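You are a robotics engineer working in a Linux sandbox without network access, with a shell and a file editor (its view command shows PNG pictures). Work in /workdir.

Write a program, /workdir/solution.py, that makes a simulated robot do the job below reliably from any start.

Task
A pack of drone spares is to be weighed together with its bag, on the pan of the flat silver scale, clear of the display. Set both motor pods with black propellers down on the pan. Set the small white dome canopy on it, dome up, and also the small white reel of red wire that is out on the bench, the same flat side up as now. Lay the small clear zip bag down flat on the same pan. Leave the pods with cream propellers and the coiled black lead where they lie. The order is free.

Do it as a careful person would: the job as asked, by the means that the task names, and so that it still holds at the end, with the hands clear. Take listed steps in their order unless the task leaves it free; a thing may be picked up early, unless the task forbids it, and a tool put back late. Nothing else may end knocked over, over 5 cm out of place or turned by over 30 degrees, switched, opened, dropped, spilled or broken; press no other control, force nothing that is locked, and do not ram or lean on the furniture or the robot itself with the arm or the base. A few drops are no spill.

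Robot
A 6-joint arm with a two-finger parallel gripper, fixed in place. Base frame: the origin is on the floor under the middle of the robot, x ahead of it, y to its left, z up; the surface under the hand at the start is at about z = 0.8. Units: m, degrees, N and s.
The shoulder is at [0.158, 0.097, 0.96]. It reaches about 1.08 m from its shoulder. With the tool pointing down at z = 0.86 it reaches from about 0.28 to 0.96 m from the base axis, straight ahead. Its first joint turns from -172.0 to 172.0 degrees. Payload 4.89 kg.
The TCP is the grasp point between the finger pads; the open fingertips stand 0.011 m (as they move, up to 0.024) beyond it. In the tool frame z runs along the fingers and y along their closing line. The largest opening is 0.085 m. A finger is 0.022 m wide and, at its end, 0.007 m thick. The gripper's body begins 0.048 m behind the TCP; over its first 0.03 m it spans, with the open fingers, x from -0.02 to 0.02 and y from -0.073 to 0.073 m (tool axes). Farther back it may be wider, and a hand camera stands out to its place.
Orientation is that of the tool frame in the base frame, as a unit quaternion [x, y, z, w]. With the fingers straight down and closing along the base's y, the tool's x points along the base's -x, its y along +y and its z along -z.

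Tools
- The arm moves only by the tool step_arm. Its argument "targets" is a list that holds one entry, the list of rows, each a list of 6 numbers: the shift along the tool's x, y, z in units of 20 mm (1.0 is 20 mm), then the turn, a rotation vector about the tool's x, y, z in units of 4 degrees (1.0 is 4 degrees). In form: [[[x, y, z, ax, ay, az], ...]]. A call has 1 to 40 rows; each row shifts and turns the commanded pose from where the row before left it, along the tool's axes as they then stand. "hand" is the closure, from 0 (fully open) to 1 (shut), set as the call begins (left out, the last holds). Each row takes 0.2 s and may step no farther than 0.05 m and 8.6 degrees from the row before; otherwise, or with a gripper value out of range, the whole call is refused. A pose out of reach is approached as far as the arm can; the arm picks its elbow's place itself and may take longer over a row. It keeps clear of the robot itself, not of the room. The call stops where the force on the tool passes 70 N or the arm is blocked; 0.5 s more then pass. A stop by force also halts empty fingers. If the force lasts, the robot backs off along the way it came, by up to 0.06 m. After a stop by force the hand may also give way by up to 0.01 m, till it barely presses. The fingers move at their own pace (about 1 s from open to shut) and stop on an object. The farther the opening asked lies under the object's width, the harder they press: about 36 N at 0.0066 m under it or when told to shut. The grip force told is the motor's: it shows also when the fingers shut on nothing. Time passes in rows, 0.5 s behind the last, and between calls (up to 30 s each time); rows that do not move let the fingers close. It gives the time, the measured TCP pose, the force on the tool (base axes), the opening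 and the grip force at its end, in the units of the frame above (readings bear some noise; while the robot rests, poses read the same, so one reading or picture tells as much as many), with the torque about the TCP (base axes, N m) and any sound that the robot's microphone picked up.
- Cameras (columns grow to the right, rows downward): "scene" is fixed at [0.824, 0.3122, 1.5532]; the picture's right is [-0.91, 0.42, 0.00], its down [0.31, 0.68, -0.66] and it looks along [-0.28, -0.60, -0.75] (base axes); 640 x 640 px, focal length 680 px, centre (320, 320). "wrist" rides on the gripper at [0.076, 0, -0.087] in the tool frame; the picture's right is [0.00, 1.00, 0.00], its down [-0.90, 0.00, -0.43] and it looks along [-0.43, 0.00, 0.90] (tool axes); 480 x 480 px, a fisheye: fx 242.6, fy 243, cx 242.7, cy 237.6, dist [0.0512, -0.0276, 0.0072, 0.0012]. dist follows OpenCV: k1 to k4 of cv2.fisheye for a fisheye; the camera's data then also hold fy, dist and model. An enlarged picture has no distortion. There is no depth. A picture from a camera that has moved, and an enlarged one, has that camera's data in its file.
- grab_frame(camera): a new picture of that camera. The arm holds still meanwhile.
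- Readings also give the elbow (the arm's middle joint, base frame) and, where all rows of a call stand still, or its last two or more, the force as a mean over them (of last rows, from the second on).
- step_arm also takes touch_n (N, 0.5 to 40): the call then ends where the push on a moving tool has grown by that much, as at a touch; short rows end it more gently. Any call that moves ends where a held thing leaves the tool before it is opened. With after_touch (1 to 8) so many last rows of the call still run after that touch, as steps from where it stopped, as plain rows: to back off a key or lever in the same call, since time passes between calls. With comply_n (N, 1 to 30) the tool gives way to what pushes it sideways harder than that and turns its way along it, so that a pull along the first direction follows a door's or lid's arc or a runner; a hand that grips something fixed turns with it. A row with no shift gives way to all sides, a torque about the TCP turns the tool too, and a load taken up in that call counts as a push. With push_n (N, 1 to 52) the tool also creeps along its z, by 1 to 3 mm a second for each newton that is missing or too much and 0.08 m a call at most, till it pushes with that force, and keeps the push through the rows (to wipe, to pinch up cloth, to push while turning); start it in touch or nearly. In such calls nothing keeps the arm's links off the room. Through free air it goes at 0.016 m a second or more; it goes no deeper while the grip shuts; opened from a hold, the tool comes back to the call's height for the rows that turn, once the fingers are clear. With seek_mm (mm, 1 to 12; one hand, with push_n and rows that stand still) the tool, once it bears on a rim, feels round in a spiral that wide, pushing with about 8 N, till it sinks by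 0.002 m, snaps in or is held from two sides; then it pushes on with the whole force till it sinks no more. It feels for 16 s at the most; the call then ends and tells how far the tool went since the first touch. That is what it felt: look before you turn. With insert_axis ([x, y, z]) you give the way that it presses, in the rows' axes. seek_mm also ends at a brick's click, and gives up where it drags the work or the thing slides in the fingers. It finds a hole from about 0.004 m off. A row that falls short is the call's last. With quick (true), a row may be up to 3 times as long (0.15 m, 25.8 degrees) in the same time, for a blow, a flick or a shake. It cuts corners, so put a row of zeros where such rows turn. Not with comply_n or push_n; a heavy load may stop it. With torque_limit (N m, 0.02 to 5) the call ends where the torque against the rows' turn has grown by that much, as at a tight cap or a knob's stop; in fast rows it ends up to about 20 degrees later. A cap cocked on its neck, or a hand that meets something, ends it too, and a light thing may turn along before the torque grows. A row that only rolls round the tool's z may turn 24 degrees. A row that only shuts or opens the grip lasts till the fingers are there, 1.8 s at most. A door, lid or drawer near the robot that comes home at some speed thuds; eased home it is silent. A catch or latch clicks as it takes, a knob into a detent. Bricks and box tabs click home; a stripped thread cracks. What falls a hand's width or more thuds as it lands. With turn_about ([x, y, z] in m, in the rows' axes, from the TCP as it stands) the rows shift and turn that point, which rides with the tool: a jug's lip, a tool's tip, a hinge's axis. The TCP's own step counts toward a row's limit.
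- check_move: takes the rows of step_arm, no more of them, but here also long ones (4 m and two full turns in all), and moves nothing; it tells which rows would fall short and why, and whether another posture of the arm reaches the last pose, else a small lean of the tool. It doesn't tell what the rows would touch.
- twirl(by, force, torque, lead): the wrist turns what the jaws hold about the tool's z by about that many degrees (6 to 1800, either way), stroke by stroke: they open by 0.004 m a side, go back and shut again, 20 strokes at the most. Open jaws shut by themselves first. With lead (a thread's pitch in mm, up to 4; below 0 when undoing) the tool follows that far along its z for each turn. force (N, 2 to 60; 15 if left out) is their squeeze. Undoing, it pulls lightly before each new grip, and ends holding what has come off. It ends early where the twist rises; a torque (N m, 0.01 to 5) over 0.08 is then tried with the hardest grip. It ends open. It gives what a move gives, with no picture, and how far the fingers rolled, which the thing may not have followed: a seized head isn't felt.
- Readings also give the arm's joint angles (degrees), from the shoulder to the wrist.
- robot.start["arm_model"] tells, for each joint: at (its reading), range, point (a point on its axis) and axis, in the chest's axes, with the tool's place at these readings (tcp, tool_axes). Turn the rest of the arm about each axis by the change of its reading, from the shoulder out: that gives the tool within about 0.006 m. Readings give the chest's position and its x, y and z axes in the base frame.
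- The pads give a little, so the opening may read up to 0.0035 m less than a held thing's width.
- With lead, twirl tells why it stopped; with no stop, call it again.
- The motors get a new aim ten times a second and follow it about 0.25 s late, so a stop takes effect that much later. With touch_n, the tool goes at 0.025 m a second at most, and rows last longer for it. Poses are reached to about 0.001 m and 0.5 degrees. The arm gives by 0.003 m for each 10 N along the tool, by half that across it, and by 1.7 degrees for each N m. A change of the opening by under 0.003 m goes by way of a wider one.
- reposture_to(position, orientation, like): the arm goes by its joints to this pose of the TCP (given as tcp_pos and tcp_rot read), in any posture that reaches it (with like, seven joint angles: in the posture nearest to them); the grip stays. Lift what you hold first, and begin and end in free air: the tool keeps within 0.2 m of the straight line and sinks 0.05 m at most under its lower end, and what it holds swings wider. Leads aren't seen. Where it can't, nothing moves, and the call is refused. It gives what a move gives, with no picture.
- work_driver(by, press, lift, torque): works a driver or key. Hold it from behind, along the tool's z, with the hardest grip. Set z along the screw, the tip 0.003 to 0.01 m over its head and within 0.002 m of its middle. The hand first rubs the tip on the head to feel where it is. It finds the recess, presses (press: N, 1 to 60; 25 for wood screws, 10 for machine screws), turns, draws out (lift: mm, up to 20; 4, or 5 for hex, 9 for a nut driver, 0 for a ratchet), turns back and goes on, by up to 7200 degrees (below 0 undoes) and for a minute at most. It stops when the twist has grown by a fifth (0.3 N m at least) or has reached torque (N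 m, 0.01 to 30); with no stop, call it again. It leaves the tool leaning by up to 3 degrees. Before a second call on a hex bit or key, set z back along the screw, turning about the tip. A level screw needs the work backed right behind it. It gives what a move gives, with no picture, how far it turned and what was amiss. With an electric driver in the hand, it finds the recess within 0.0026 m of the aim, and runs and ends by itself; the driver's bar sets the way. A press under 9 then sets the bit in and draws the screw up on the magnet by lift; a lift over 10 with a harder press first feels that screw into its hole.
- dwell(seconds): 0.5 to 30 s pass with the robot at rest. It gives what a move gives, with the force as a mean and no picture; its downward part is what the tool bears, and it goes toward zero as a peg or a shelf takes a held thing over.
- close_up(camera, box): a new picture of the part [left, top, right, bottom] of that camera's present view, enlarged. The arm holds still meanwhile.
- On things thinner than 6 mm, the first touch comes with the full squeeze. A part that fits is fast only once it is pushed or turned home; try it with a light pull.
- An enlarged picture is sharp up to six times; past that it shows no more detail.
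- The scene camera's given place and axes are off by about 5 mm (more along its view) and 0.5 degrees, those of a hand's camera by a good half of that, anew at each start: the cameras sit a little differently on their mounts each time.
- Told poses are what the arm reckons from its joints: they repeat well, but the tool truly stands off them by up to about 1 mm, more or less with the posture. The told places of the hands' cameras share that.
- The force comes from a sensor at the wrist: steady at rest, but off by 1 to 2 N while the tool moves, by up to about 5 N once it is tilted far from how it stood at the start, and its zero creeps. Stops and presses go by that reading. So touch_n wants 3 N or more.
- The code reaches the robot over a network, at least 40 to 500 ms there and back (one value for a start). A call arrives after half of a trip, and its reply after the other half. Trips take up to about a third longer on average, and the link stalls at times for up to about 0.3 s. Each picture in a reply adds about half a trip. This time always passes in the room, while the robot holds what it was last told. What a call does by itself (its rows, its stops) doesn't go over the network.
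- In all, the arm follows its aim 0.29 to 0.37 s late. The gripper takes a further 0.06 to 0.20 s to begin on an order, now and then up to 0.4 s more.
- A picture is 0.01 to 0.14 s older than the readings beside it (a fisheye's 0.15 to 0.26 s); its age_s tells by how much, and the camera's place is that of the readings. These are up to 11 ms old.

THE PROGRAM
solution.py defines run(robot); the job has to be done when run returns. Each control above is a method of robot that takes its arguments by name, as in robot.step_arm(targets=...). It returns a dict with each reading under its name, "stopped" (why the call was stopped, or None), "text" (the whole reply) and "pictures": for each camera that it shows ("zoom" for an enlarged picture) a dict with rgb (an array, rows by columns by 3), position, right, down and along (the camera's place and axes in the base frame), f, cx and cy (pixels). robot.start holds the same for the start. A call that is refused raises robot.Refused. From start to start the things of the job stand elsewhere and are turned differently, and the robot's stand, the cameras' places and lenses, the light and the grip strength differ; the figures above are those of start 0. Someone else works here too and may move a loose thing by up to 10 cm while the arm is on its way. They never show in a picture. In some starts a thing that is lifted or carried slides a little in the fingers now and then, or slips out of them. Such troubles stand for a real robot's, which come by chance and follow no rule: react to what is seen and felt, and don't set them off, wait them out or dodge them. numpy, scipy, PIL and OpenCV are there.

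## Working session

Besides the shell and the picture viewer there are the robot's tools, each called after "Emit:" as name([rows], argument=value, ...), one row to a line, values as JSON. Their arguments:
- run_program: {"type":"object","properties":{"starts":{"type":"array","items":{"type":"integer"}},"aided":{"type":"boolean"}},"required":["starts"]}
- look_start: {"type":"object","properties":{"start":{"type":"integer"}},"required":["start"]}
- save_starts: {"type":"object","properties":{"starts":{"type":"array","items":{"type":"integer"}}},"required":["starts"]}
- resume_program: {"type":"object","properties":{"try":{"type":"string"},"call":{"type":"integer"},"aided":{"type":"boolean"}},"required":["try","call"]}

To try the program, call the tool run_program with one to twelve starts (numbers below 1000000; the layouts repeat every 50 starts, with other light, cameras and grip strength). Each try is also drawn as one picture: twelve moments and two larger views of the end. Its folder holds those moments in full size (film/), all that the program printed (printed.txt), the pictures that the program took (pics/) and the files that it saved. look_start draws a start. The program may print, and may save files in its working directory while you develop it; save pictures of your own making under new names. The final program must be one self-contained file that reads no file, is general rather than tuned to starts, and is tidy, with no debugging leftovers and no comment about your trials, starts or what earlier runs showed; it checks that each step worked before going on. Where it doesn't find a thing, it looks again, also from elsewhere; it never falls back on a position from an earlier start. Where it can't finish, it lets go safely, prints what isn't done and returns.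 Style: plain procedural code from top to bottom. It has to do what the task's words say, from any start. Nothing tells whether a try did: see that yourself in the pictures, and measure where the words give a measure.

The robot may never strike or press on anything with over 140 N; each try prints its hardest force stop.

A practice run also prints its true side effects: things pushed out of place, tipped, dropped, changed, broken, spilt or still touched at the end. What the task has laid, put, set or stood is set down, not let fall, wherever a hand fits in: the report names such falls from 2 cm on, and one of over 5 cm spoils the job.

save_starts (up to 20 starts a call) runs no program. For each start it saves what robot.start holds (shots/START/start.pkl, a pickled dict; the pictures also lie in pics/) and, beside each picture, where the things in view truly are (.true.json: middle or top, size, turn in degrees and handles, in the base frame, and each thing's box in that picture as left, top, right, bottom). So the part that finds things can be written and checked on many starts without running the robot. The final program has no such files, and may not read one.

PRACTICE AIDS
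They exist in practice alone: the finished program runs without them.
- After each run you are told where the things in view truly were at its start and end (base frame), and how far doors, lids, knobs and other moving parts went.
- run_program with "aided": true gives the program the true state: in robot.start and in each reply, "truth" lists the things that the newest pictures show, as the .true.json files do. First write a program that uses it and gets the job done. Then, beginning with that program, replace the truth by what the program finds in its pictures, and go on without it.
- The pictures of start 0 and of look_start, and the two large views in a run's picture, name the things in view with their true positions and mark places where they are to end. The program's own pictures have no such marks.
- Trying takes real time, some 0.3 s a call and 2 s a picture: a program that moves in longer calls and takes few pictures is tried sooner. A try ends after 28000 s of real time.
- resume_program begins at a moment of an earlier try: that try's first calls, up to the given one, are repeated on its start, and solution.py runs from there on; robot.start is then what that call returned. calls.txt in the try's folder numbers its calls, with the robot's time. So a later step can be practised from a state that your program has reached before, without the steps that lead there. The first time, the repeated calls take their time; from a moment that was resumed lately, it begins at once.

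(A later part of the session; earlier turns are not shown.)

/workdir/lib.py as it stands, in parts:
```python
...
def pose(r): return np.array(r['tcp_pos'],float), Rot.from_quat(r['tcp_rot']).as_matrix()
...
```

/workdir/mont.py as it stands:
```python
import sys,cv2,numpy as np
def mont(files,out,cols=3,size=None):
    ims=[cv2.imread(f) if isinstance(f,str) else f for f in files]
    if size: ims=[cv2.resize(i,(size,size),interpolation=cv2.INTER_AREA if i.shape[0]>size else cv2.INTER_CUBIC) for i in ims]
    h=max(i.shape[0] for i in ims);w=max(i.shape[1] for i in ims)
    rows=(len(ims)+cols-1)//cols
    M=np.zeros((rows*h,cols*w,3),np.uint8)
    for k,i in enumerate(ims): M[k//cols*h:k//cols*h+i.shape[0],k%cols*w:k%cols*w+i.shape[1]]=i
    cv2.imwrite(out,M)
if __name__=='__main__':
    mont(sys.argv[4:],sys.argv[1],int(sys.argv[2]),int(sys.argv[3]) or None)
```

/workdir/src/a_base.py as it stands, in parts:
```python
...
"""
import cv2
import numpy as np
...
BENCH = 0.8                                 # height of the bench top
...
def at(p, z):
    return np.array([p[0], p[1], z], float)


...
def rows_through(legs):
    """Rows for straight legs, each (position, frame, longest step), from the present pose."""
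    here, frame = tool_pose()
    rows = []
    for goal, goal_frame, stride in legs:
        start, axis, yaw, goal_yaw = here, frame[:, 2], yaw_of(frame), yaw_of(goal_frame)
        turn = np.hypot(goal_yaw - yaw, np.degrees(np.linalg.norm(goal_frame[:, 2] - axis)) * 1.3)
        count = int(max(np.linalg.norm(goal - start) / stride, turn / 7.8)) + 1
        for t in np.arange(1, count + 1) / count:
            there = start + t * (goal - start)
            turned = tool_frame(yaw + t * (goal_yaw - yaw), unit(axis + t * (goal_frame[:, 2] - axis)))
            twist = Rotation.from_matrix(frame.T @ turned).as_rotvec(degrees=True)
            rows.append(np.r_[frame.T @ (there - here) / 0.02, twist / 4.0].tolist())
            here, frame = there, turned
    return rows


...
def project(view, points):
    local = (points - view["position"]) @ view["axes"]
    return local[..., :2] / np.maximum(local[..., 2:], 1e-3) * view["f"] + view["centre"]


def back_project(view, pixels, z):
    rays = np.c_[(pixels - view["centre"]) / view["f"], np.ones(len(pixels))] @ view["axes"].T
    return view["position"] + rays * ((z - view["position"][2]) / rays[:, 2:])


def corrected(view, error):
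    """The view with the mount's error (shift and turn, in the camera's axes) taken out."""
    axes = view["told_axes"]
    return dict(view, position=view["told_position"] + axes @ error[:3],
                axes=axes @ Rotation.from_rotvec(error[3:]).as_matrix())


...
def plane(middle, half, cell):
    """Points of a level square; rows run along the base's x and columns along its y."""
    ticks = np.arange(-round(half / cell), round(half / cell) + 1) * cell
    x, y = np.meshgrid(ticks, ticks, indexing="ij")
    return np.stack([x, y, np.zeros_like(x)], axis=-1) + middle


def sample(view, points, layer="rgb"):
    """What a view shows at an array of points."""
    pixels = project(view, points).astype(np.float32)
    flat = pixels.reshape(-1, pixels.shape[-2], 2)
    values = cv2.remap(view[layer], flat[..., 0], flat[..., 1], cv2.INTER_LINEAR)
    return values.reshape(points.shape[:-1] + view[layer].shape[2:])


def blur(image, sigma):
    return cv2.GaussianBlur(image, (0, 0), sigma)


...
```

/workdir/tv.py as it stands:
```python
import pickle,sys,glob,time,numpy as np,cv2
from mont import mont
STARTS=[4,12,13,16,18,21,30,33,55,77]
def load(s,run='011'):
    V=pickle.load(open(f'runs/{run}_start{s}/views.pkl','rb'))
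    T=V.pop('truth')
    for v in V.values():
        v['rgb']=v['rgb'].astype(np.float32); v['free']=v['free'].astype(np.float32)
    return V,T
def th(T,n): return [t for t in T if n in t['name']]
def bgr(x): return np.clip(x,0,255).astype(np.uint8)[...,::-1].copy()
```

View /workdir/v/pan9.png

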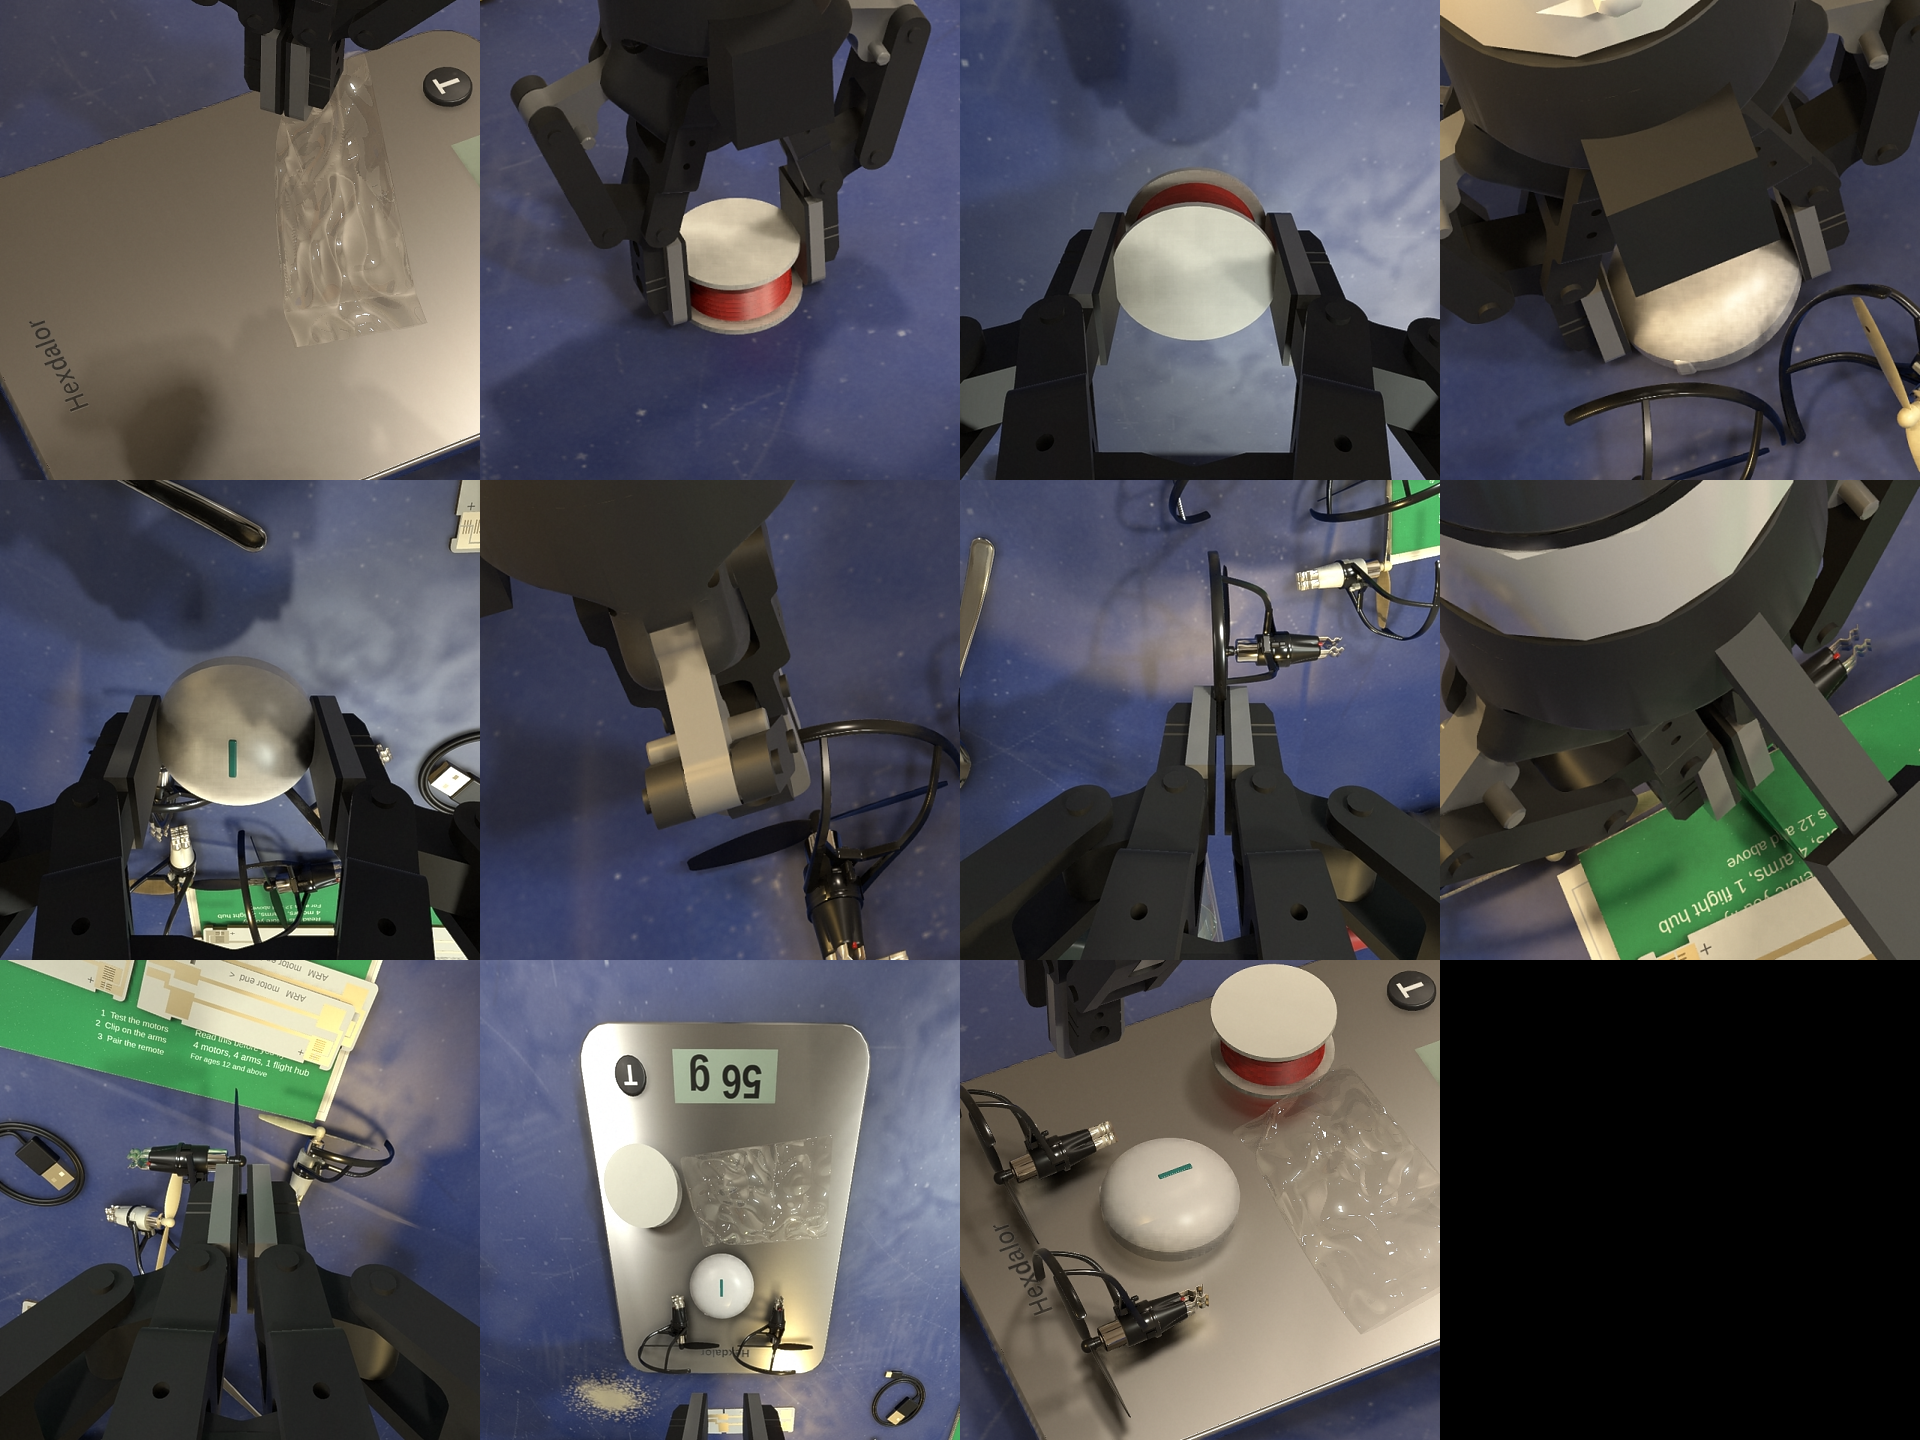

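```bash
cd /workdir && cat > src/b_find.py <<'EOF'


# ---------------------------------------------------------------- things with a plain outline

def outline(shape, count=120):
    """Points and outward normals round a rectangle with rounded corners, as complex numbers."""
    half = np.array([shape["length"], shape["width"]]) / 2 - shape["corner"]
    angles = np.linspace(0, 2 * np.pi, 64, endpoint=False) + np.pi / 64
    ring = (np.sign(np.cos(angles)) * half[0] + 1j * np.sign(np.sin(angles)) * half[1]
            + shape["corner"] * np.exp(1j * angles))
    ring = np.r_[ring, ring[0]]
    way = np.r_[0, np.cumsum(np.abs(np.diff(ring)))]
    marks = (np.arange(count) + 0.5) / count * way[-1]
    points = np.interp(marks, way, ring)
    along = np.interp(marks + 1e-5, way, ring) - points
    return points, -1j * along / np.abs(along)


def mosaic(views, points):
    """Colours at the points, each from the view whose middle is nearest, and where any view shows them."""
    colour, nearest = np.zeros(points.shape, np.float32), np.full(points.shape[:-1], np.inf)
    for view in views:
        off = np.linalg.norm(points[..., :2] - view["middle"][:2], axis=-1)
        better = (sample(view, points, "free") > 0.99) & (off < nearest)
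        colour[better], nearest[better] = sample(view, points)[better], off[better]
    return colour, np.isfinite(nearest)


def edge_field(views, points, faint=0.012):
    """Edges on a level grid, as complex numbers of at most unit length with the normal's angle doubled."""
    total, count = np.zeros(points.shape[:2], complex), np.zeros(points.shape[:2])
    for view in views:
        seen = cv2.erode(sample(view, points, "free"), np.ones((7, 7))) > 0.99
        if seen.any():
            along_x, along_y = np.gradient(blur(np.log(sample(view, points) + 15.0), 1.0), axis=(0, 1))
            slope = along_x + 1j * along_y
            total += seen * (slope ** 2).sum(axis=2) / ((np.abs(slope) ** 2).sum(axis=2) + faint ** 2)
            count += seen
    return total / np.maximum(count, 1)


def match_outline(views, shape, middle, half, cell, most):
    """The best places for a shape's outline in a level square: dicts of place, yaw and fit."""
    points = plane(middle, half, cell)
    field = edge_field(views, points)
    layers = [blur(part.astype(np.float32), 0.8) for part in (field.real, field.imag)]
    ring, normals = outline(shape)
    reach = int(np.abs(ring).max() / cell) + 2
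    yaws = [0.0] if shape["length"] == shape["width"] else np.arange(-90.0, 90.0, 120.0 / reach)
    best, best_yaw = np.full(field.shape, -1.0), np.zeros(field.shape)
    for yaw in yaws:
        turn = np.exp(1j * np.radians(yaw))
        cells, kernel = ring * turn / cell + reach * (1 + 1j), np.zeros((2 * reach + 1,) * 2, complex)
        np.add.at(kernel, (np.rint(cells.real).astype(int), np.rint(cells.imag).astype(int)), (normals * turn) ** 2)
        fit = sum(cv2.filter2D(layer, -1, part / len(ring), borderType=cv2.BORDER_CONSTANT)
                  for layer, part in zip(layers, (kernel.real, kernel.imag)))
        best_yaw[fit > best] = yaw
        best = np.maximum(best, fit)
    peaks = np.argwhere(best == maximum_filter(best, int(0.02 / cell)))
    peaks = peaks[np.argsort(-best[tuple(peaks.T)])[:most]]

    def misfit(pose):
        turn = np.exp(1j * pose[2] / reach)
        cells = ring * turn / cell + pose[0] + 1j * pose[1]
        real, imag = (map_coordinates(layer, [cells.real, cells.imag], order=1) for layer in layers)
        return -np.mean((real + 1j * imag) * np.conj(normals * turn) ** 2).real

    found = []
    for row, col in peaks:
        first = np.array([row, col, np.radians(best_yaw[row, col]) * reach])
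        result = minimize(misfit, first, method="Nelder-Mead",
                          options={"initial_simplex": np.vstack([first, first + np.eye(3)]), "xatol": 0.05})
        found.append({"place": points[0, 0] + at(result.x[:2] * cell, 0.0),
                      "yaw": np.degrees(result.x[2] / reach), "fit": -result.fun})
    return sorted(found, key=lambda thing: -thing["fit"])
EOF
cat > t1.py <<'EOF'
from tv import *
exec(open('src/a_base.py').read()+open('src/b_find.py').read())
SH={'bench scale':dict(length=.22,width=.17,corner=.015,z=.018),'zip':dict(length=.094,width=.058,corner=.001,z=.004),'reel':dict(length=.044,width=.044,corner=.022,z=.022),'canopy':dict(length=.046,width=.046,corner=.023,z=.004)}
for s in STARTS:
    V,T=load(s); sv=[v for k,v in V.items() if k.startswith('survey')]
    for n,sh in SH.items():
        t=[t for t in T if n in t['name'] and 'centre' in t and 'tare' not in t['name']][0]
        t0=time.time()
        F=match_outline(sv,sh,np.array([.74,-.24,BENCH+sh['z']]),.5,.002 if n in('bench scale','zip') else .0015,4)
        print(s,n,'%.1fs'%(time.time()-t0),' | '.join('%.2f (%.0f,%.0f) %.0f'%(f['fit'],*(1000*(f['place']-t['centre'])[:2]),f['yaw']) for f in F))
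EOF
python3 t1.py
```

```text
4 bench scale 3.4s 0.94 (-1,0) 0 | 0.61 (-2,-19) -0 | 0.56 (36,1) 0 | 0.51 (-55,1) -1
4 zip 1.8s 0.72 (-0,0) -5 | 0.69 (414,283) 88 | 0.66 (272,-549) 88 | 0.62 (434,-445) -4
4 reel 1.4s 0.98 (0,-1) 3 | 0.97 (326,350) 2 | 0.83 (121,314) 2 | 0.72 (240,-31) 3
4 canopy 1.3s 0.97 (3,-0) -8 | 0.94 (-336,-345) 1 | 0.86 (-211,-38) 4 | 0.71 (-87,-376) -11
12 bench scale 3.2s 0.95 (0,-1) -0 | 0.59 (491,-231) -11 | 0.53 (-48,-1) -0 | 0.49 (502,-75) -1
12 zip 1.7s 0.74 (1,-1) -5 | 0.71 (412,313) -90 | 0.62 (268,-555) 90 | 0.61 (302,-442) 1
12 reel 1.3s 0.98 (2,-1) 0 | 0.87 (193,380) 4 | 0.83 (231,697) 2 | 0.79 (298,31) 8
12 canopy 1.2s 0.98 (-293,-315) 2 | 0.87 (-105,61) 2 | 0.84 (5,-2) -1 | 0.82 (-64,394) 3Traceback (most recent call last):
  File "/workdir/t1.py", line 7, in <module>
    t=[t for t in T if n in t['name'] and 'centre' in t and 'tare' not in t['name']][0]
      ~~~~~~~~~~~~~~~~~~~~~~~~~~~~~~~~~~~~~~~~~~~~~~~~~~~~~~~~~~~~~~~~~~~~~~~~~~~~~~^^^
IndexError: list index out of range
```

```bash
cd /workdir && cat >> tv.py <<'EOF'
import json
def true_place(s,T,n):
    L=[t for t in T if n in t['name'] and 'centre' in t and 'tare' not in t['name']]
    if not L:
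        L=[t for t in json.load(open(f'shots/{s%50}/pics/000_scene.true.json'))['things'] if n in t['name'] and 'centre' in t and 'tare' not in t['name']]
    return np.array(L[0]['centre']) if L else None
EOF
cat > t2.py <<'EOF'
from tv import *
exec(open('src/a_base.py').read()+open('src/b_find.py').read())
SH={'zip':dict(length=.094,width=.058,corner=.001,z=.004)}
ims=[]
for s in STARTS:
    V,T=load(s); sv=[v for k,v in V.items() if k.startswith('survey')]
    P=plane(np.array([.78,-.2,.804]),.32,.001)
    ims.append(bgr(mosaic(sv,P)[0]))
    sh=SH['zip']; t=true_place(s,T,'zip')
    F=match_outline(sv,sh,np.array([.74,-.24,BENCH+sh['z']]),.5,.002,6)
    ring,nor=outline(sh)
    for f in F:
        tu=np.exp(1j*np.radians(f['yaw']))
        def band(ds):
            q=(ring[None]+nor[None]*np.array(ds)[:,None])*tu
            c,ok=mosaic(sv,np.stack([q.real,q.imag,0*q.real],-1)+f['place']); return np.log(np.median(c,0)+8)
        d=band([-.004,-.006,-.008,-.012])-band([.004,.006,.008,.01])
        g=d[:,0]-d[:,2]; l=d.mean(1)
        print(s,'%.2f (%.0f,%.0f)'%(f['fit'],*(1000*(f['place']-t)[:2])),'grey',np.round(np.percentile(g,[15,50,85]),2),'lum',np.round(np.percentile(l,[15,50,85]),2))
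mont(ims,'v/mos.png',5,400)
EOF
python3 t2.py
```

```text
4 0.72 (-0,0) grey [0.24 0.3  0.34] lum [0.02 0.09 0.17]
4 0.69 (414,283) grey [-0.    0.27  0.69] lum [-0.06  0.49  1.23]
4 0.66 (272,-549) grey [-0.01  0.02  0.28] lum [-0.32  0.29  0.88]
4 0.62 (299,-442) grey [-0.2  -0.12 -0.03] lum [0.01 0.26 0.39]
4 0.62 (434,-445) grey [-0.01  0.31  0.61] lum [-0.03  0.13  0.35]
4 0.61 (246,-524) grey [-0.01  0.34  0.58] lum [-0.71 -0.09  0.21]
12 0.74 (1,-1) grey [0.24 0.33 0.38] lum [0.05 0.14 0.27]
12 0.71 (412,313) grey [0.16 0.69 1.92] lum [-0.15  0.19  0.66]
12 0.62 (268,-555) grey [-0.02  0.02  0.41] lum [-0.15  0.05  0.7 ]
12 0.61 (302,-442) grey [-0.18 -0.09 -0.  ] lum [-0.01  0.18  0.44]
12 0.58 (470,75) grey [-0.93  0.06  0.61] lum [-0.37 -0.07  0.31]
12 0.58 (243,-530) grey [0.   0.35 0.53] lum [-0.77 -0.15  0.38]
13 0.70 (-1,-1) grey [0.28 0.33 0.38] lum [0.07 0.13 0.22]
13 0.69 (411,282) grey [-0.    0.28  0.83] lum [-0.22  0.31  1.13]
13 0.64 (269,-551) grey [-0.01  0.02  0.26] lum [-0.17  0.2   0.86]
13 0.64 (303,-443) grey [-0.98 -0.11 -0.02] lum [-0.22  0.35  0.42]
13 0.61 (242,-526) grey [-0.02  0.41  0.62] lum [-0.75 -0.03  0.15]
13 0.55 (322,-554) grey [-0.02  0.09  0.6 ] lum [-0.71 -0.    0.06]
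16 0.74 (-3,-2) grey [0.25 0.29 0.34] lum [0.03 0.11 0.22]
16 0.71 (411,280) grey [-0.02  0.33  0.8 ] lum [-0.13  0.49  1.19]
16 0.68 (267,-552) grey [-0.01  0.02  0.43] lum [-0.17  0.19  0.87]
16 0.63 (428,-448) grey [0.02 0.41 0.63] lum [-0.03  0.12  0.32]
16 0.62 (295,-446) grey [-0.23 -0.12 -0.02] lum [-0.01  0.22  0.41]
16 0.62 (242,-526) grey [-0.01  0.36  0.57] lum [-0.7  -0.12  0.19]
18 0.72 (-2,3) grey [0.18 0.27 0.33] lum [0.01 0.11 0.18]
18 0.64 (404,287) grey [-0.01  0.26  0.75] lum [-0.15  0.38  1.12]
18 0.60 (393,286) grey [-0.    0.56  1.04] lum [-0.14  0.3   0.74]
18 0.60 (465,82) grey [-1.06  0.06  0.61] lum [-0.37 -0.05  0.33]
18 0.60 (264,-547) grey [-0.01  0.02  0.43] lum [-0.19  0.05  0.66]
18 0.57 (240,-521) grey [-0.01  0.35  0.53] lum [-0.76 -0.11  0.06]
21 0.71 (417,281) grey [-0.01  0.24  0.77] lum [-0.05  0.47  1.22]
21 0.67 (2,-4) grey [0.26 0.31 0.36] lum [-0.    0.07  0.16]
21 0.64 (272,-555) grey [-0.01  0.02  0.26] lum [-0.22  0.21  0.86]
21 0.62 (303,-447) grey [-0.21 -0.11 -0.02] lum [0.01 0.28 0.4 ]
21 0.60 (245,-529) grey [-0.01  0.32  0.52] lum [-0.75 -0.23 -0.03]
21 0.57 (325,-558) grey [-0.01  0.08  0.64] lum [-0.74 -0.01  0.09]
30 0.74 (3,3) grey [0.27 0.32 0.37] lum [0.05 0.12 0.22]
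30 0.71 (415,309) grey [0.11 0.68 1.89] lum [-0.2   0.24  1.13]
30 0.65 (274,-550) grey [-0.02  0.02  0.35] lum [-0.14  0.08  0.9 ]
30 0.63 (249,-524) grey [-0.01  0.42  0.63] lum [-0.6  0.   0.3]
30 0.63 (433,-447) grey [-0.07  0.4   0.57] lum [-0.04  0.1   0.29]
30 0.62 (301,-440) grey [-0.19 -0.12 -0.02] lum [-0.01  0.22  0.42]
33 0.71 (412,279) grey [-0.03  0.27  0.78] lum [-0.01  0.47  1.22]
33 0.71 (-5,-2) grey [0.25 0.3  0.34] lum [0.01 0.09 0.19]
33 0.66 (265,-553) grey [-0.02  0.02  0.24] lum [-0.2   0.26  0.88]
33 0.61 (297,-447) grey [-0.77 -0.11 -0.02] lum [-0.08  0.1   0.37]
33 0.60 (239,-527) grey [-0.01  0.33  0.56] lum [-0.74 -0.12  0.18]
33 0.57 (265,-536) grey [-0.01  0.01  0.45] lum [-0.31  0.28  0.86]
55 0.66 (-3,-2) grey [0.29 0.34 0.39] lum [0.06 0.14 0.21]
55 0.66 (411,284) grey [-0.    0.39  0.8 ] lum [-0.2   0.34  1.13]
55 0.61 (301,-441) grey [-0.75 -0.08 -0.  ] lum [-0.16  0.33  0.42]
55 0.59 (240,-530) grey [-0.01  0.39  0.53] lum [-0.76 -0.28  0.37]
55 0.57 (320,-557) grey [-0.01  0.05  0.6 ] lum [-0.69  0.01  0.08]
55 0.57 (391,283) grey [-0.95  0.24  1.44] lum [-0.01  0.18  0.65]
77 0.75 (-0,2) grey [0.26 0.34 0.39] lum [0.03 0.12 0.23]
77 0.68 (406,282) grey [-0.01  0.31  0.76] lum [-0.14  0.42  1.11]
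77 0.62 (266,-547) grey [-0.01  0.02  0.33] lum [-0.21  0.23  0.77]
77 0.60 (302,-443) grey [-0.7  -0.12 -0.02] lum [-0.07  0.22  0.46]
77 0.60 (240,-521) grey [-0.01  0.29  0.52] lum [-0.73 -0.13 -0.03]
77 0.58 (425,-444) grey [-0.4   0.27  0.49] lum [-0.22  0.13  0.37]
```

View /workdir/v/mos.png

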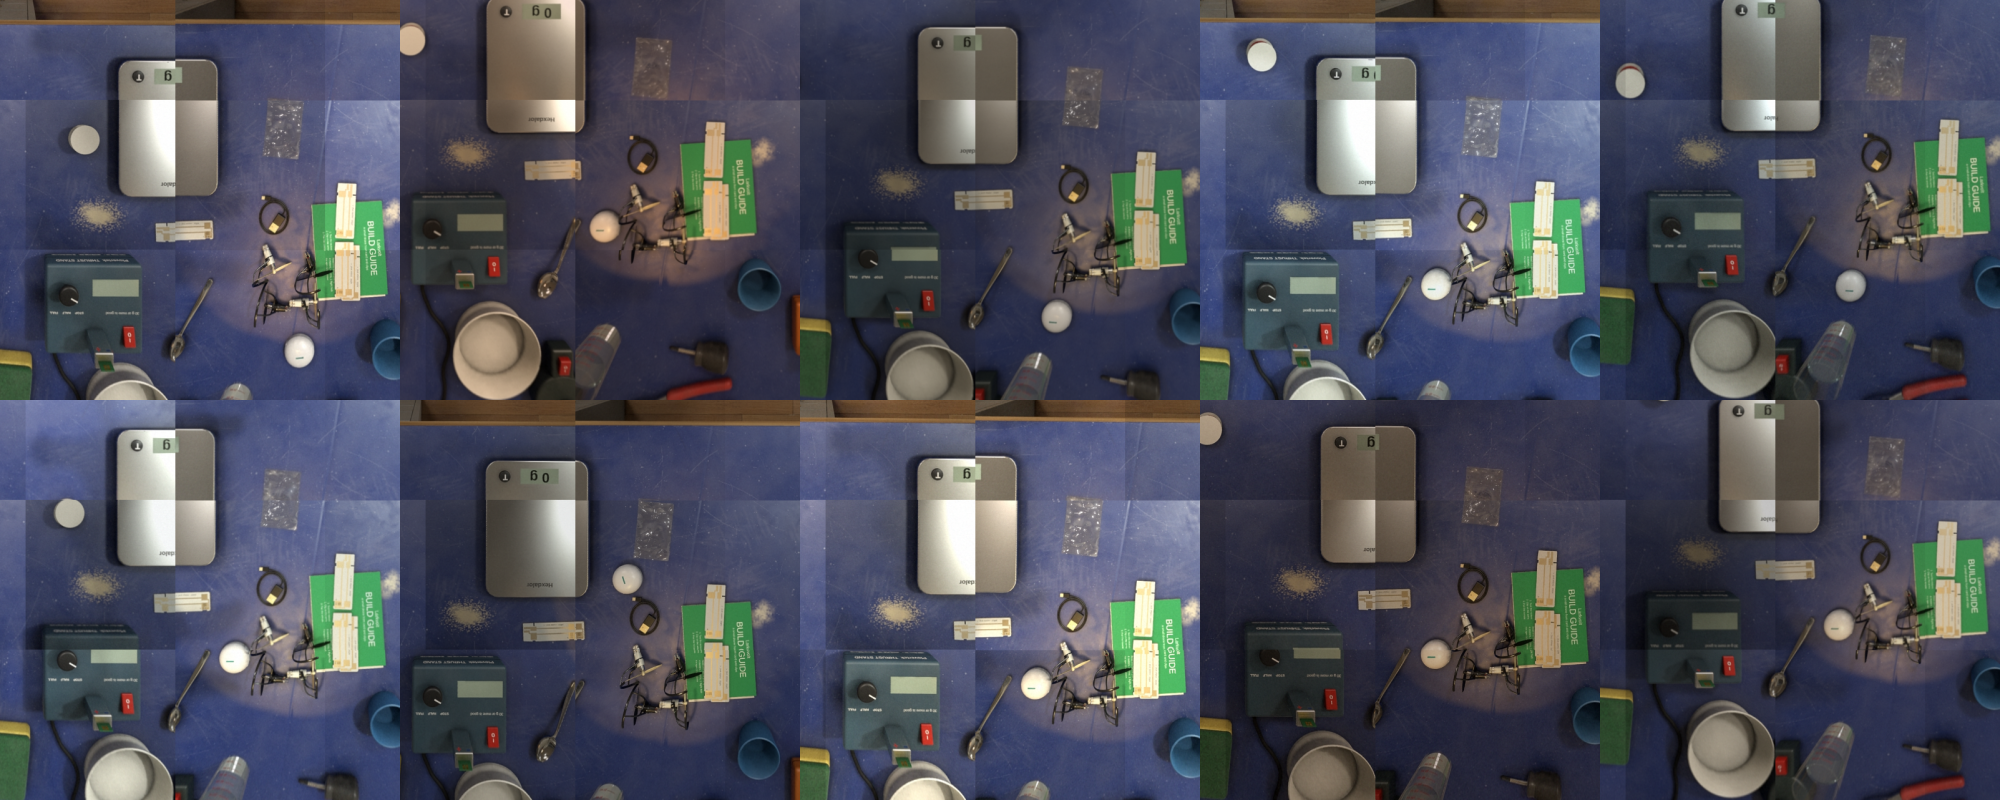

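```bash
cd /workdir && cat > src/a2_cal.py <<'EOF'


def bench_matches(views, middle):
    """Pixels of the same specks and scratches of the bench top, for each pair of views."""
    points, tile = plane(middle, 0.1, 0.0004), 24
    grain, bare = [], []
    for view in views:
        colour = sample(view, points)
        grey = np.log(colour.sum(axis=2) + 10.0)
        grain.append(np.clip(blur(grey, 1.0) - blur(grey, 4.0), -0.05, 0.15))
        colour = blur(colour, 2.0)
        bare.append((colour[..., 2] > 1.05 * colour[..., 1]) & (sample(view, points, "free") > 0.99))
    spots = range(2 * tile, len(points) - 2 * tile, 20)
    matches = []
    for a, b in combinations(range(len(views)), 2):
        same = []
        for i, j in product(spots, spots):
            patch = np.s_[i - tile:i + tile, j - tile:j + tile]
            if min(bare[a][patch].mean(), bare[b][patch].mean()) > 0.98:
                around = grain[b][i - 2 * tile:i + 2 * tile, j - 2 * tile:j + 2 * tile]
                _, likeness, _, (col, row) = cv2.minMaxLoc(cv2.matchTemplate(around, grain[a][patch], cv2.TM_CCOEFF_NORMED))
                if likeness > 0.6 and 0 < min(row, col) and max(row, col) < 2 * tile:
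                    same.append((points[i, j], points[i + row - tile, j + col - tile]))
        if same:
            same = np.array(same)
            matches.append((views[a], project(views[a], same[:, 0]), views[b], project(views[b], same[:, 1])))
    return matches


def mount_error(matches):
    """The error of the camera's mount that makes the matches agree, and what is left between them."""
    def apart(error):
        return np.concatenate([(back_project(corrected(a, error), in_a, BENCH)
                                - back_project(corrected(b, error), in_b, BENCH))[:, :2].ravel()
                               for a, in_a, b, in_b in matches])

    error = least_squares(lambda e: np.r_[apart(e) / 0.0003, e[:3] / 0.003, e[3:] / 0.005],
                          np.zeros(6), loss="soft_l1", x_scale=0.001).x
    return error, np.median(np.abs(apart(error)))
EOF
sed -i 's/^import cv2$/from itertools import combinations, product\n\nimport cv2/' src/a_base.py
cat > t3.py <<'EOF'
from tv import *
exec(open('src/a_base.py').read()+open('src/a2_cal.py').read()+open('src/b_find.py').read())
SH={'bench scale':dict(length=.22,width=.17,corner=.015,z=.018),'zip':dict(length=.094,width=.058,corner=.001,z=.004),'reel':dict(length=.044,width=.044,corner=.022,z=.022),'canopy':dict(length=.046,width=.046,corner=.023,z=.004)}
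E={}
for s in STARTS:
    V,T=load(s); t0=time.time()
    m=bench_matches([V['bag%d'%i] for i in range(4)],V['bag0']['middle']); e,r=mount_error(m); E[s]=e
    print(s,[len(x[1]) for x in m],'%.2f mm'%(r*1000),np.round(e[:3]*1000,1),np.round(np.degrees(e[3:]),2),'%.1fs'%(time.time()-t0))
    V={k:corrected(v,e) for k,v in V.items()}
    for n,ks in [('bench scale',['scale']),('zip',['bag2','bag3']),('reel',['reel']),('canopy',['canopy'])]:
        sh=SH[n]; t=true_place(s,T,n)
        if t is None: continue
        F=match_outline([V[k] for k in ks],sh,at(V[ks[0]]['middle'],BENCH+sh['z']),.16 if n=='bench scale' else .08,.001 if n in('bench scale','zip') else .0005,3)
        print('    ',n,' | '.join('%.2f (%.1f,%.1f) %.1f'%(f['fit'],*(1000*(f['place']-t)[:2]),f['yaw']) for f in F[:2]))
pickle.dump(E,open('errs.pkl','wb'))
EOF
python3 t3.py
```

```text
4 [108, 143, 113, 104, 137, 136] 0.09 mm [ 2.3 -1.4 -1.1] [-0.11 -0.27 -0.2 ] 0.5s
     bench scale 0.81 (-1.0,-0.0) -0.0 | 0.47 (32.5,-0.7) -0.6
     zip 0.66 (-1.1,0.5) -5.7 | 0.42 (-14.5,2.0) -5.6
     reel 0.99 (-0.5,-0.1) 1.7 | 0.26 (21.5,-50.3) -0.3
     canopy 0.95 (1.0,1.5) 4.7 | 0.32 (-39.3,-29.6) 1.6
12 [113, 121, 119, 103, 141, 128] 0.11 mm [-1.  -0.6  0.4] [0.01 0.04 0.25] 0.3s
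     bench scale 0.86 (1.0,-1.0) -0.0 | 0.51 (-15.9,-1.0) 0.3
     zip 0.74 (-0.3,-1.1) -5.8 | 0.45 (-17.9,0.8) -6.0
     reel 0.98 (1.0,-0.6) 1.5 | 0.20 (-45.2,17.4) 2.7
     canopy 0.96 (3.4,-0.2) -2.1 | 0.30 (42.7,20.0) -0.2
13 [154, 168, 158, 143, 162, 168] 0.12 mm [-0.8 -0.8 -1.3] [-0.18  0.16 -0.2 ] 0.3s
     zip 0.75 (-0.5,-1.4) -5.4 | 0.42 (22.3,-3.8) -6.2
     reel 0.98 (-0.7,-1.2) 0.2 | 0.21 (33.7,-30.3) 0.3
     canopy 0.95 (1.4,-0.3) 2.6 | 0.50 (-30.2,34.8) 0.0
16 [101, 142, 106, 98, 141, 135] 0.08 mm [ 1.3  2.6 -1. ] [-0.02  0.1  -0.24] 0.3s
     bench scale 0.82 (-1.0,-2.0) -0.0 | 0.50 (33.9,-2.1) -0.3
     zip 0.67 (0.1,-1.2) -5.6 | 0.39 (-16.8,18.5) 84.9
     reel 0.98 (0.1,-1.9) 1.8 | 0.36 (-5.7,-14.3) -0.0
     canopy 0.95 (1.4,-1.0) 1.4 | 0.32 (56.1,-55.6) 0.9
18 [85, 88, 90, 81, 90, 96] 0.11 mm [-2.9  0.3  1. ] [-0.17 -0.28 -0.03] 0.3s
     bench scale 0.85 (0.0,-1.0) 0.0 | 0.51 (-16.0,-1.0) 0.0
     zip 0.71 (-1.1,-1.3) -5.5 | 0.42 (-18.4,18.6) 86.3
     reel 0.98 (1.0,-1.1) 1.7 | 0.18 (40.5,18.5) 2.0
     canopy 0.94 (2.0,0.4) -1.0 | 0.43 (80.6,-18.5) 0.2
21 [99, 130, 109, 99, 134, 138] 0.12 mm [ 1.4 -0.3 -0.5] [ 0.28  0.25 -0.25] 0.3s
     zip 0.66 (0.6,-1.1) -5.6 | 0.39 (-16.9,0.8) -5.9
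     reel 0.99 (1.1,-0.4) 1.8 | 0.29 (-0.0,42.4) 1.7
     canopy 0.95 (2.6,0.4) 0.5 | 0.30 (43.7,18.8) -2.0
30 [109, 138, 121, 117, 150, 142] 0.13 mm [-0.6  0.8 -7.7] [0.02 0.08 0.09] 0.3s
     bench scale 0.84 (1.0,0.0) -0.0 | 0.52 (34.5,0.4) 0.8
     zip 0.71 (1.1,0.7) -5.8 | 0.39 (-15.9,20.6) 85.4
     reel 0.98 (1.3,0.1) 0.4 | 0.31 (-4.7,-14.8) -0.7
     canopy 0.96 (3.4,0.6) -3.2 | 0.70 (62.0,28.1) 2.1
33 [88, 114, 81, 83, 96, 89] 0.15 mm [1.3 4.4 0.8] [ 0.27  0.34 -0.4 ] 0.3s
     bench scale 0.84 (-2.0,1.0) -0.0 | 0.52 (32.5,0.4) -0.6
     zip 0.67 (-1.9,0.4) -5.5 | 0.39 (21.0,-2.1) -6.3
     reel 0.98 (-1.5,0.4) 1.8 | 0.26 (-36.9,31.0) 0.4
     canopy 0.95 (1.0,1.2) 0.2 | 0.33 (55.6,-53.5) -0.2
55 [92, 77, 75, 69, 78, 76] 0.12 mm [0.  0.7 7.3] [ 0.12  0.05 -0.22] 0.3s
     zip 0.74 (-0.7,-0.0) -5.6 | 0.43 (-19.0,1.9) -6.0
     reel 0.97 (-1.2,0.5) 0.3 | 0.29 (-37.8,29.2) -0.2
     canopy 0.96 (1.4,0.7) -0.6 | 0.29 (41.2,21.1) -0.2
77 [108, 132, 108, 102, 126, 131] 0.14 mm [-1.   1.4 -2.8] [ 0.08 -0.02  0.21] 0.5s
     bench scale 0.86 (0.0,0.0) 0.0 | 0.51 (-16.0,0.0) -0.0
     zip 0.74 (-0.4,-0.2) -5.7 | 0.43 (-18.0,1.7) -6.1
     reel 0.98 (1.3,0.1) 0.2 | 0.27 (-20.8,38.7) 0.7
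     canopy 0.96 (2.7,1.2) 0.8 | 0.29 (59.9,-55.2) 1.1
```

```bash
cd /workdir && cat > src/c_pod.py <<'EOF'


# ---------------------------------------------------------------- motor pods

def pod_points(radius, angle, along):
    """Points in a pod's frame from millimetres and degrees. The origin is the collar, z runs
    along the motor to the propeller and x points at the middle of the guard."""
    radius, angle, along = np.broadcast_arrays(radius, np.radians(angle), along)
    return np.stack([radius * np.cos(angle), radius * np.sin(angle), along], axis=-1) / 1000.0


GUARD = pod_points(32.9, np.linspace(-58, 58, 15), 24.1)
STRUTS = np.vstack([pod_points([12, 16.5, 21.1, 27.4, 30], side * np.array([46, 38, 34, 29.5, 28.5]),
                               [5, 6.2, 7.5, 11.3, 16]) for side in (-1, 1)])
BODY = pod_points(0, 0, [-8, -5.5, -3, -0.5, 2, 4.5])
MOTOR = pod_points(0, 0, np.linspace(-19, 22, 12))
POD = np.vstack([GUARD, STRUTS, BODY])
POD_HALF_WIDTH = np.r_[[0.0014] * len(GUARD), [0.001] * len(STRUTS), [0.004] * len(BODY)]
POD_FEET = np.vstack([GUARD, STRUTS, pod_points(0, 0, [-20, 0, 23])])
POD_FEET_RADIUS = np.r_[[0.001] * (len(GUARD) + len(STRUTS)), 0.003, 0.007, 0.003]


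def mark_black(view):
    """Add to a view the distance of each pixel from the outline of black things, below 0 inside them."""
    per_mm = view["f"] * 0.001 / ((view["middle"] - view["position"]) @ view["axes"][:, 2])
    bright = blur(view["rgb"].max(axis=2), 0.6)
    glint = cv2.getStructuringElement(cv2.MORPH_ELLIPSE, (int(per_mm * 1.2) | 1,) * 2)
    bright = cv2.morphologyEx(bright, cv2.MORPH_OPEN, glint)
    small = cv2.resize(bright.astype(np.uint8), None, fx=0.5 / per_mm, fy=0.5 / per_mm, interpolation=cv2.INTER_AREA)
    black = (bright < 0.56 * cv2.resize(cv2.medianBlur(small, 25), bright.shape[::-1])).astype(np.uint8)
    outside, inside = (cv2.distanceTransform(mask, cv2.DIST_L2, 5) for mask in (1 - black, black))
    view["off_black"] = np.where(view["free"] > 0, (outside - inside + black - 0.5) * 0.001 / per_mm, 0.004).astype(np.float32)
    return view


def off_black(view, points):
    rows, cols = view["off_black"].shape
    pixels = np.rint(project(view, points)).astype(int)
    inside = (pixels > 0).all(axis=-1) & (pixels[..., 0] < cols) & (pixels[..., 1] < rows)
    return np.where(inside, view["off_black"][pixels[..., 1] * inside, pixels[..., 0] * inside], 0.004)


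def pod_fit(views, turns, places, slack):
    """How well pods in these poses agree with the black in the views, from 0 to 1."""
    points = POD @ turns.transpose(0, 2, 1) + places[:, None]
    fit = 0.0
    for view in views:
        off = off_black(view, points) + POD_HALF_WIDTH
        fit += np.mean(1.0 / (1.0 + (np.where(off < 0, 0.5 * off, off) / slack) ** 2), axis=1)
    return fit / len(views)


def rest_height(turns):
    """Height of the collar over what a pod lies on."""
    return -(turns[:, 2] @ POD_FEET.T - POD_FEET_RADIUS).min(axis=1)


def fit_pod(views, body, ground, tries=12000):
    """The pose of the pod whose black body the first view shows in the direction of a point."""
    random = np.random.default_rng(0)
    turns = Rotation.random(tries, random_state=1).as_matrix()
    ray = body - views[0]["position"]
    places = views[0]["position"] + np.outer((ground + rest_height(turns) - views[0]["position"][2]) / ray[2], ray)
    places += turns[:, :, 2] * random.uniform(-0.003, 0.006, (tries, 1))
    best = np.argsort(-pod_fit(views, turns, places, 0.004))[:tries // 300]
    turns, places = turns[best], places[best]
    for slack in np.geomspace(0.004, 0.001, 24):
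        size = slack * np.geomspace(0.1, 1.0, 40)[None, :, None] * (np.arange(40) > 0)[None, :, None]
        nudges = random.normal(size=(len(turns), 40, 6)) * size
        new_turns = (Rotation.from_rotvec(nudges[..., 3:].reshape(-1, 3) / 0.025).as_matrix()
                     @ np.repeat(turns, 40, axis=0))
        new_places = (places[:, None] + 0.7 * nudges[..., :3]).reshape(-1, 3)
        afloat = new_places[:, 2] - rest_height(new_turns) - ground
        fits = pod_fit(views, new_turns, new_places, slack) - 20.0 * np.maximum(np.abs(afloat - 0.001) - 0.003, 0)
        best = fits.reshape(-1, 40).argmax(axis=1) + 40 * np.arange(len(turns))
        best = best[np.argsort(-fits[best])][:max(4, int(0.88 * len(best)))]
        turns, places = new_turns[best], new_places[best]
    return {"turn": turns[0], "place": places[0], "fit": fits[best[0]]}


def black_propeller(views, pod):
    """The share of the propeller that shows black in all views, at the angle where it shows most."""
    blades = pod_points(np.r_[-26:-8:3, 11:29:3], np.arange(0, 180, 3)[:, None], 21.0)
    points = blades @ pod["turn"].T + pod["place"]
    return (np.max([off_black(view, points) for view in views], axis=0) < 0.001).mean(axis=1).max()


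def black_lumps(view, z):
    """Points at height z under black lumps about as thick as a pod's body."""
    depth = blur(-view["off_black"], 1.0)
    rows, cols = np.nonzero((depth == maximum_filter(depth, 15)) & (depth > 0.0025) & (depth < 0.009))
    return back_project(view, np.c_[cols, rows], z)
EOF
cat > t4.py <<'EOF'
from tv import *
exec(open('src/a_base.py').read()+open('src/a2_cal.py').read()+open('src/b_find.py').read()+open('src/c_pod.py').read())
E=pickle.load(open('errs.pkl','rb')); ims=[]
for s in STARTS:
    V,T=load(s); pan=np.array(th(T,'scale pan')[0]['top']) if th(T,'scale pan') else V['scale']['middle']+[.018,0,0]
    for k in (0,1):
        vs=[mark_black(corrected(V['pod%d%d'%(k,i)],E[s])) for i in (1,0,2)]
        L=black_lumps(vs[0],BENCH+.008); b=L[np.argmin(np.linalg.norm(L-vs[0]['middle'],axis=1))]
        t0=time.time(); p=fit_pod(vs,b,BENCH)
        print(s,k,len(L),'fit %.2f'%p['fit'],np.round((p['place']-pan)*1000,1),'axis',np.round(p['turn'][:,2],2),'up',np.round(p['turn'][2],2),'prop %.2f'%black_propeller(vs,p),'%.1fs'%(time.time()-t0))
        for v in vs[:2]:
            im=bgr(v['rgb']*(110/np.median(v['rgb'].max(2)))); m=(v['off_black']<0).astype(np.uint8)
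            cv2.drawContours(im,cv2.findContours(m,cv2.RETR_LIST,cv2.CHAIN_APPROX_NONE)[0],-1,(0,255,255),1)
            for u in project(v,POD@p['turn'].T+p['place']): cv2.circle(im,tuple(int(x) for x in u),3,(0,0,255),-1)
            ims.append(im)
mont(ims[:20],'v/pods.png',5,400)
EOF
python3 t4.py
```

```text
4 0 9 fit 0.67 [269.8 177.2  -9.7] axis [-0.09 -0.99 -0.12] up [ 0.78 -0.61 -0.12] prop 1.00 0.3s
4 1 9 fit 0.67 [203.3 227.5 -10.8] axis [ 0.95  0.3  -0.03] up [ 0.75 -0.66 -0.03] prop 1.00 0.2s
12 0 7 fit 0.56 [268.2 175.8 -12.7] axis [-0.1  -0.99 -0.08] up [ 0.88 -0.47 -0.08] prop 0.92 0.2s
12 1 11 fit 0.57 [206.6 228.2 -12.4] axis [0.97 0.25 0.04] up [ 0.74 -0.67  0.04] prop 0.50 0.2s
13 0 6 fit 0.58 [267.8 175.3 -12.8] axis [-0.08 -0.99 -0.08] up [ 0.86 -0.5  -0.08] prop 0.92 0.2s
13 1 11 fit 0.62 [203.9 227.8 -10.5] axis [ 0.96  0.27 -0.02] up [ 0.72 -0.69 -0.02] prop 0.83 0.2s
16 0 9 fit 0.67 [271.  174.6 -12.3] axis [-0.1  -0.99 -0.1 ] up [ 0.81 -0.57 -0.1 ] prop 1.00 0.2s
16 1 7 fit 0.64 [204.8 226.4 -11.6] axis [0.96 0.27 0.01] up [ 0.74 -0.67  0.01] prop 0.83 0.2s
18 0 6 fit 0.60 [270.2 175.8 -12.9] axis [-0.1  -0.99 -0.08] up [ 0.83 -0.55 -0.08] prop 1.00 0.2s
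18 1 12 fit 0.67 [205.2 227.5 -11.3] axis [0.96 0.27 0.01] up [ 0.73 -0.68  0.01] prop 0.58 0.2s
21 0 8 fit 0.66 [271.9 176.2 -10.6] axis [-0.09 -0.99 -0.11] up [ 0.78 -0.62 -0.11] prop 1.00 0.2s
21 1 7 fit 0.62 [205.2 227.6 -10.8] axis [ 0.96  0.28 -0.01] up [ 0.74 -0.68 -0.01] prop 0.83 0.2s
30 0 10 fit 0.66 [270.3 177.5 -13. ] axis [-0.07 -0.99 -0.09] up [ 0.85 -0.51 -0.09] prop 1.00 0.2s
30 1 7 fit 0.62 [206.2 229.2 -10.7] axis [0.96 0.26 0.02] up [ 0.72 -0.69  0.02] prop 0.50 0.2s
33 0 8 fit 0.66 [270.1 176.8  -8.8] axis [-0.09 -0.99 -0.12] up [ 0.77 -0.63 -0.12] prop 1.00 0.2s
33 1 9 fit 0.65 [202.7 227.   -9.6] axis [ 0.95  0.32 -0.06] up [ 0.74 -0.67 -0.06] prop 1.00 0.2s
55 0 5 fit 0.63 [266.8 175.5 -12. ] axis [-0.09 -0.99 -0.08] up [ 0.87 -0.49 -0.08] prop 0.58 0.2s
55 1 12 fit 0.69 [203.6 227.3 -10.4] axis [ 0.95  0.31 -0.02] up [ 0.74 -0.67 -0.02] prop 1.00 0.2s
77 0 8 fit 0.63 [271.9 176.8 -12.8] axis [-0.11 -0.99 -0.09] up [ 0.81 -0.58 -0.09] prop 1.00 0.2s
77 1 9 fit 0.62 [204.8 226.9 -11.1] axis [ 0.95  0.32 -0.05] up [ 0.75 -0.66 -0.05] prop 1.00 0.2s
```

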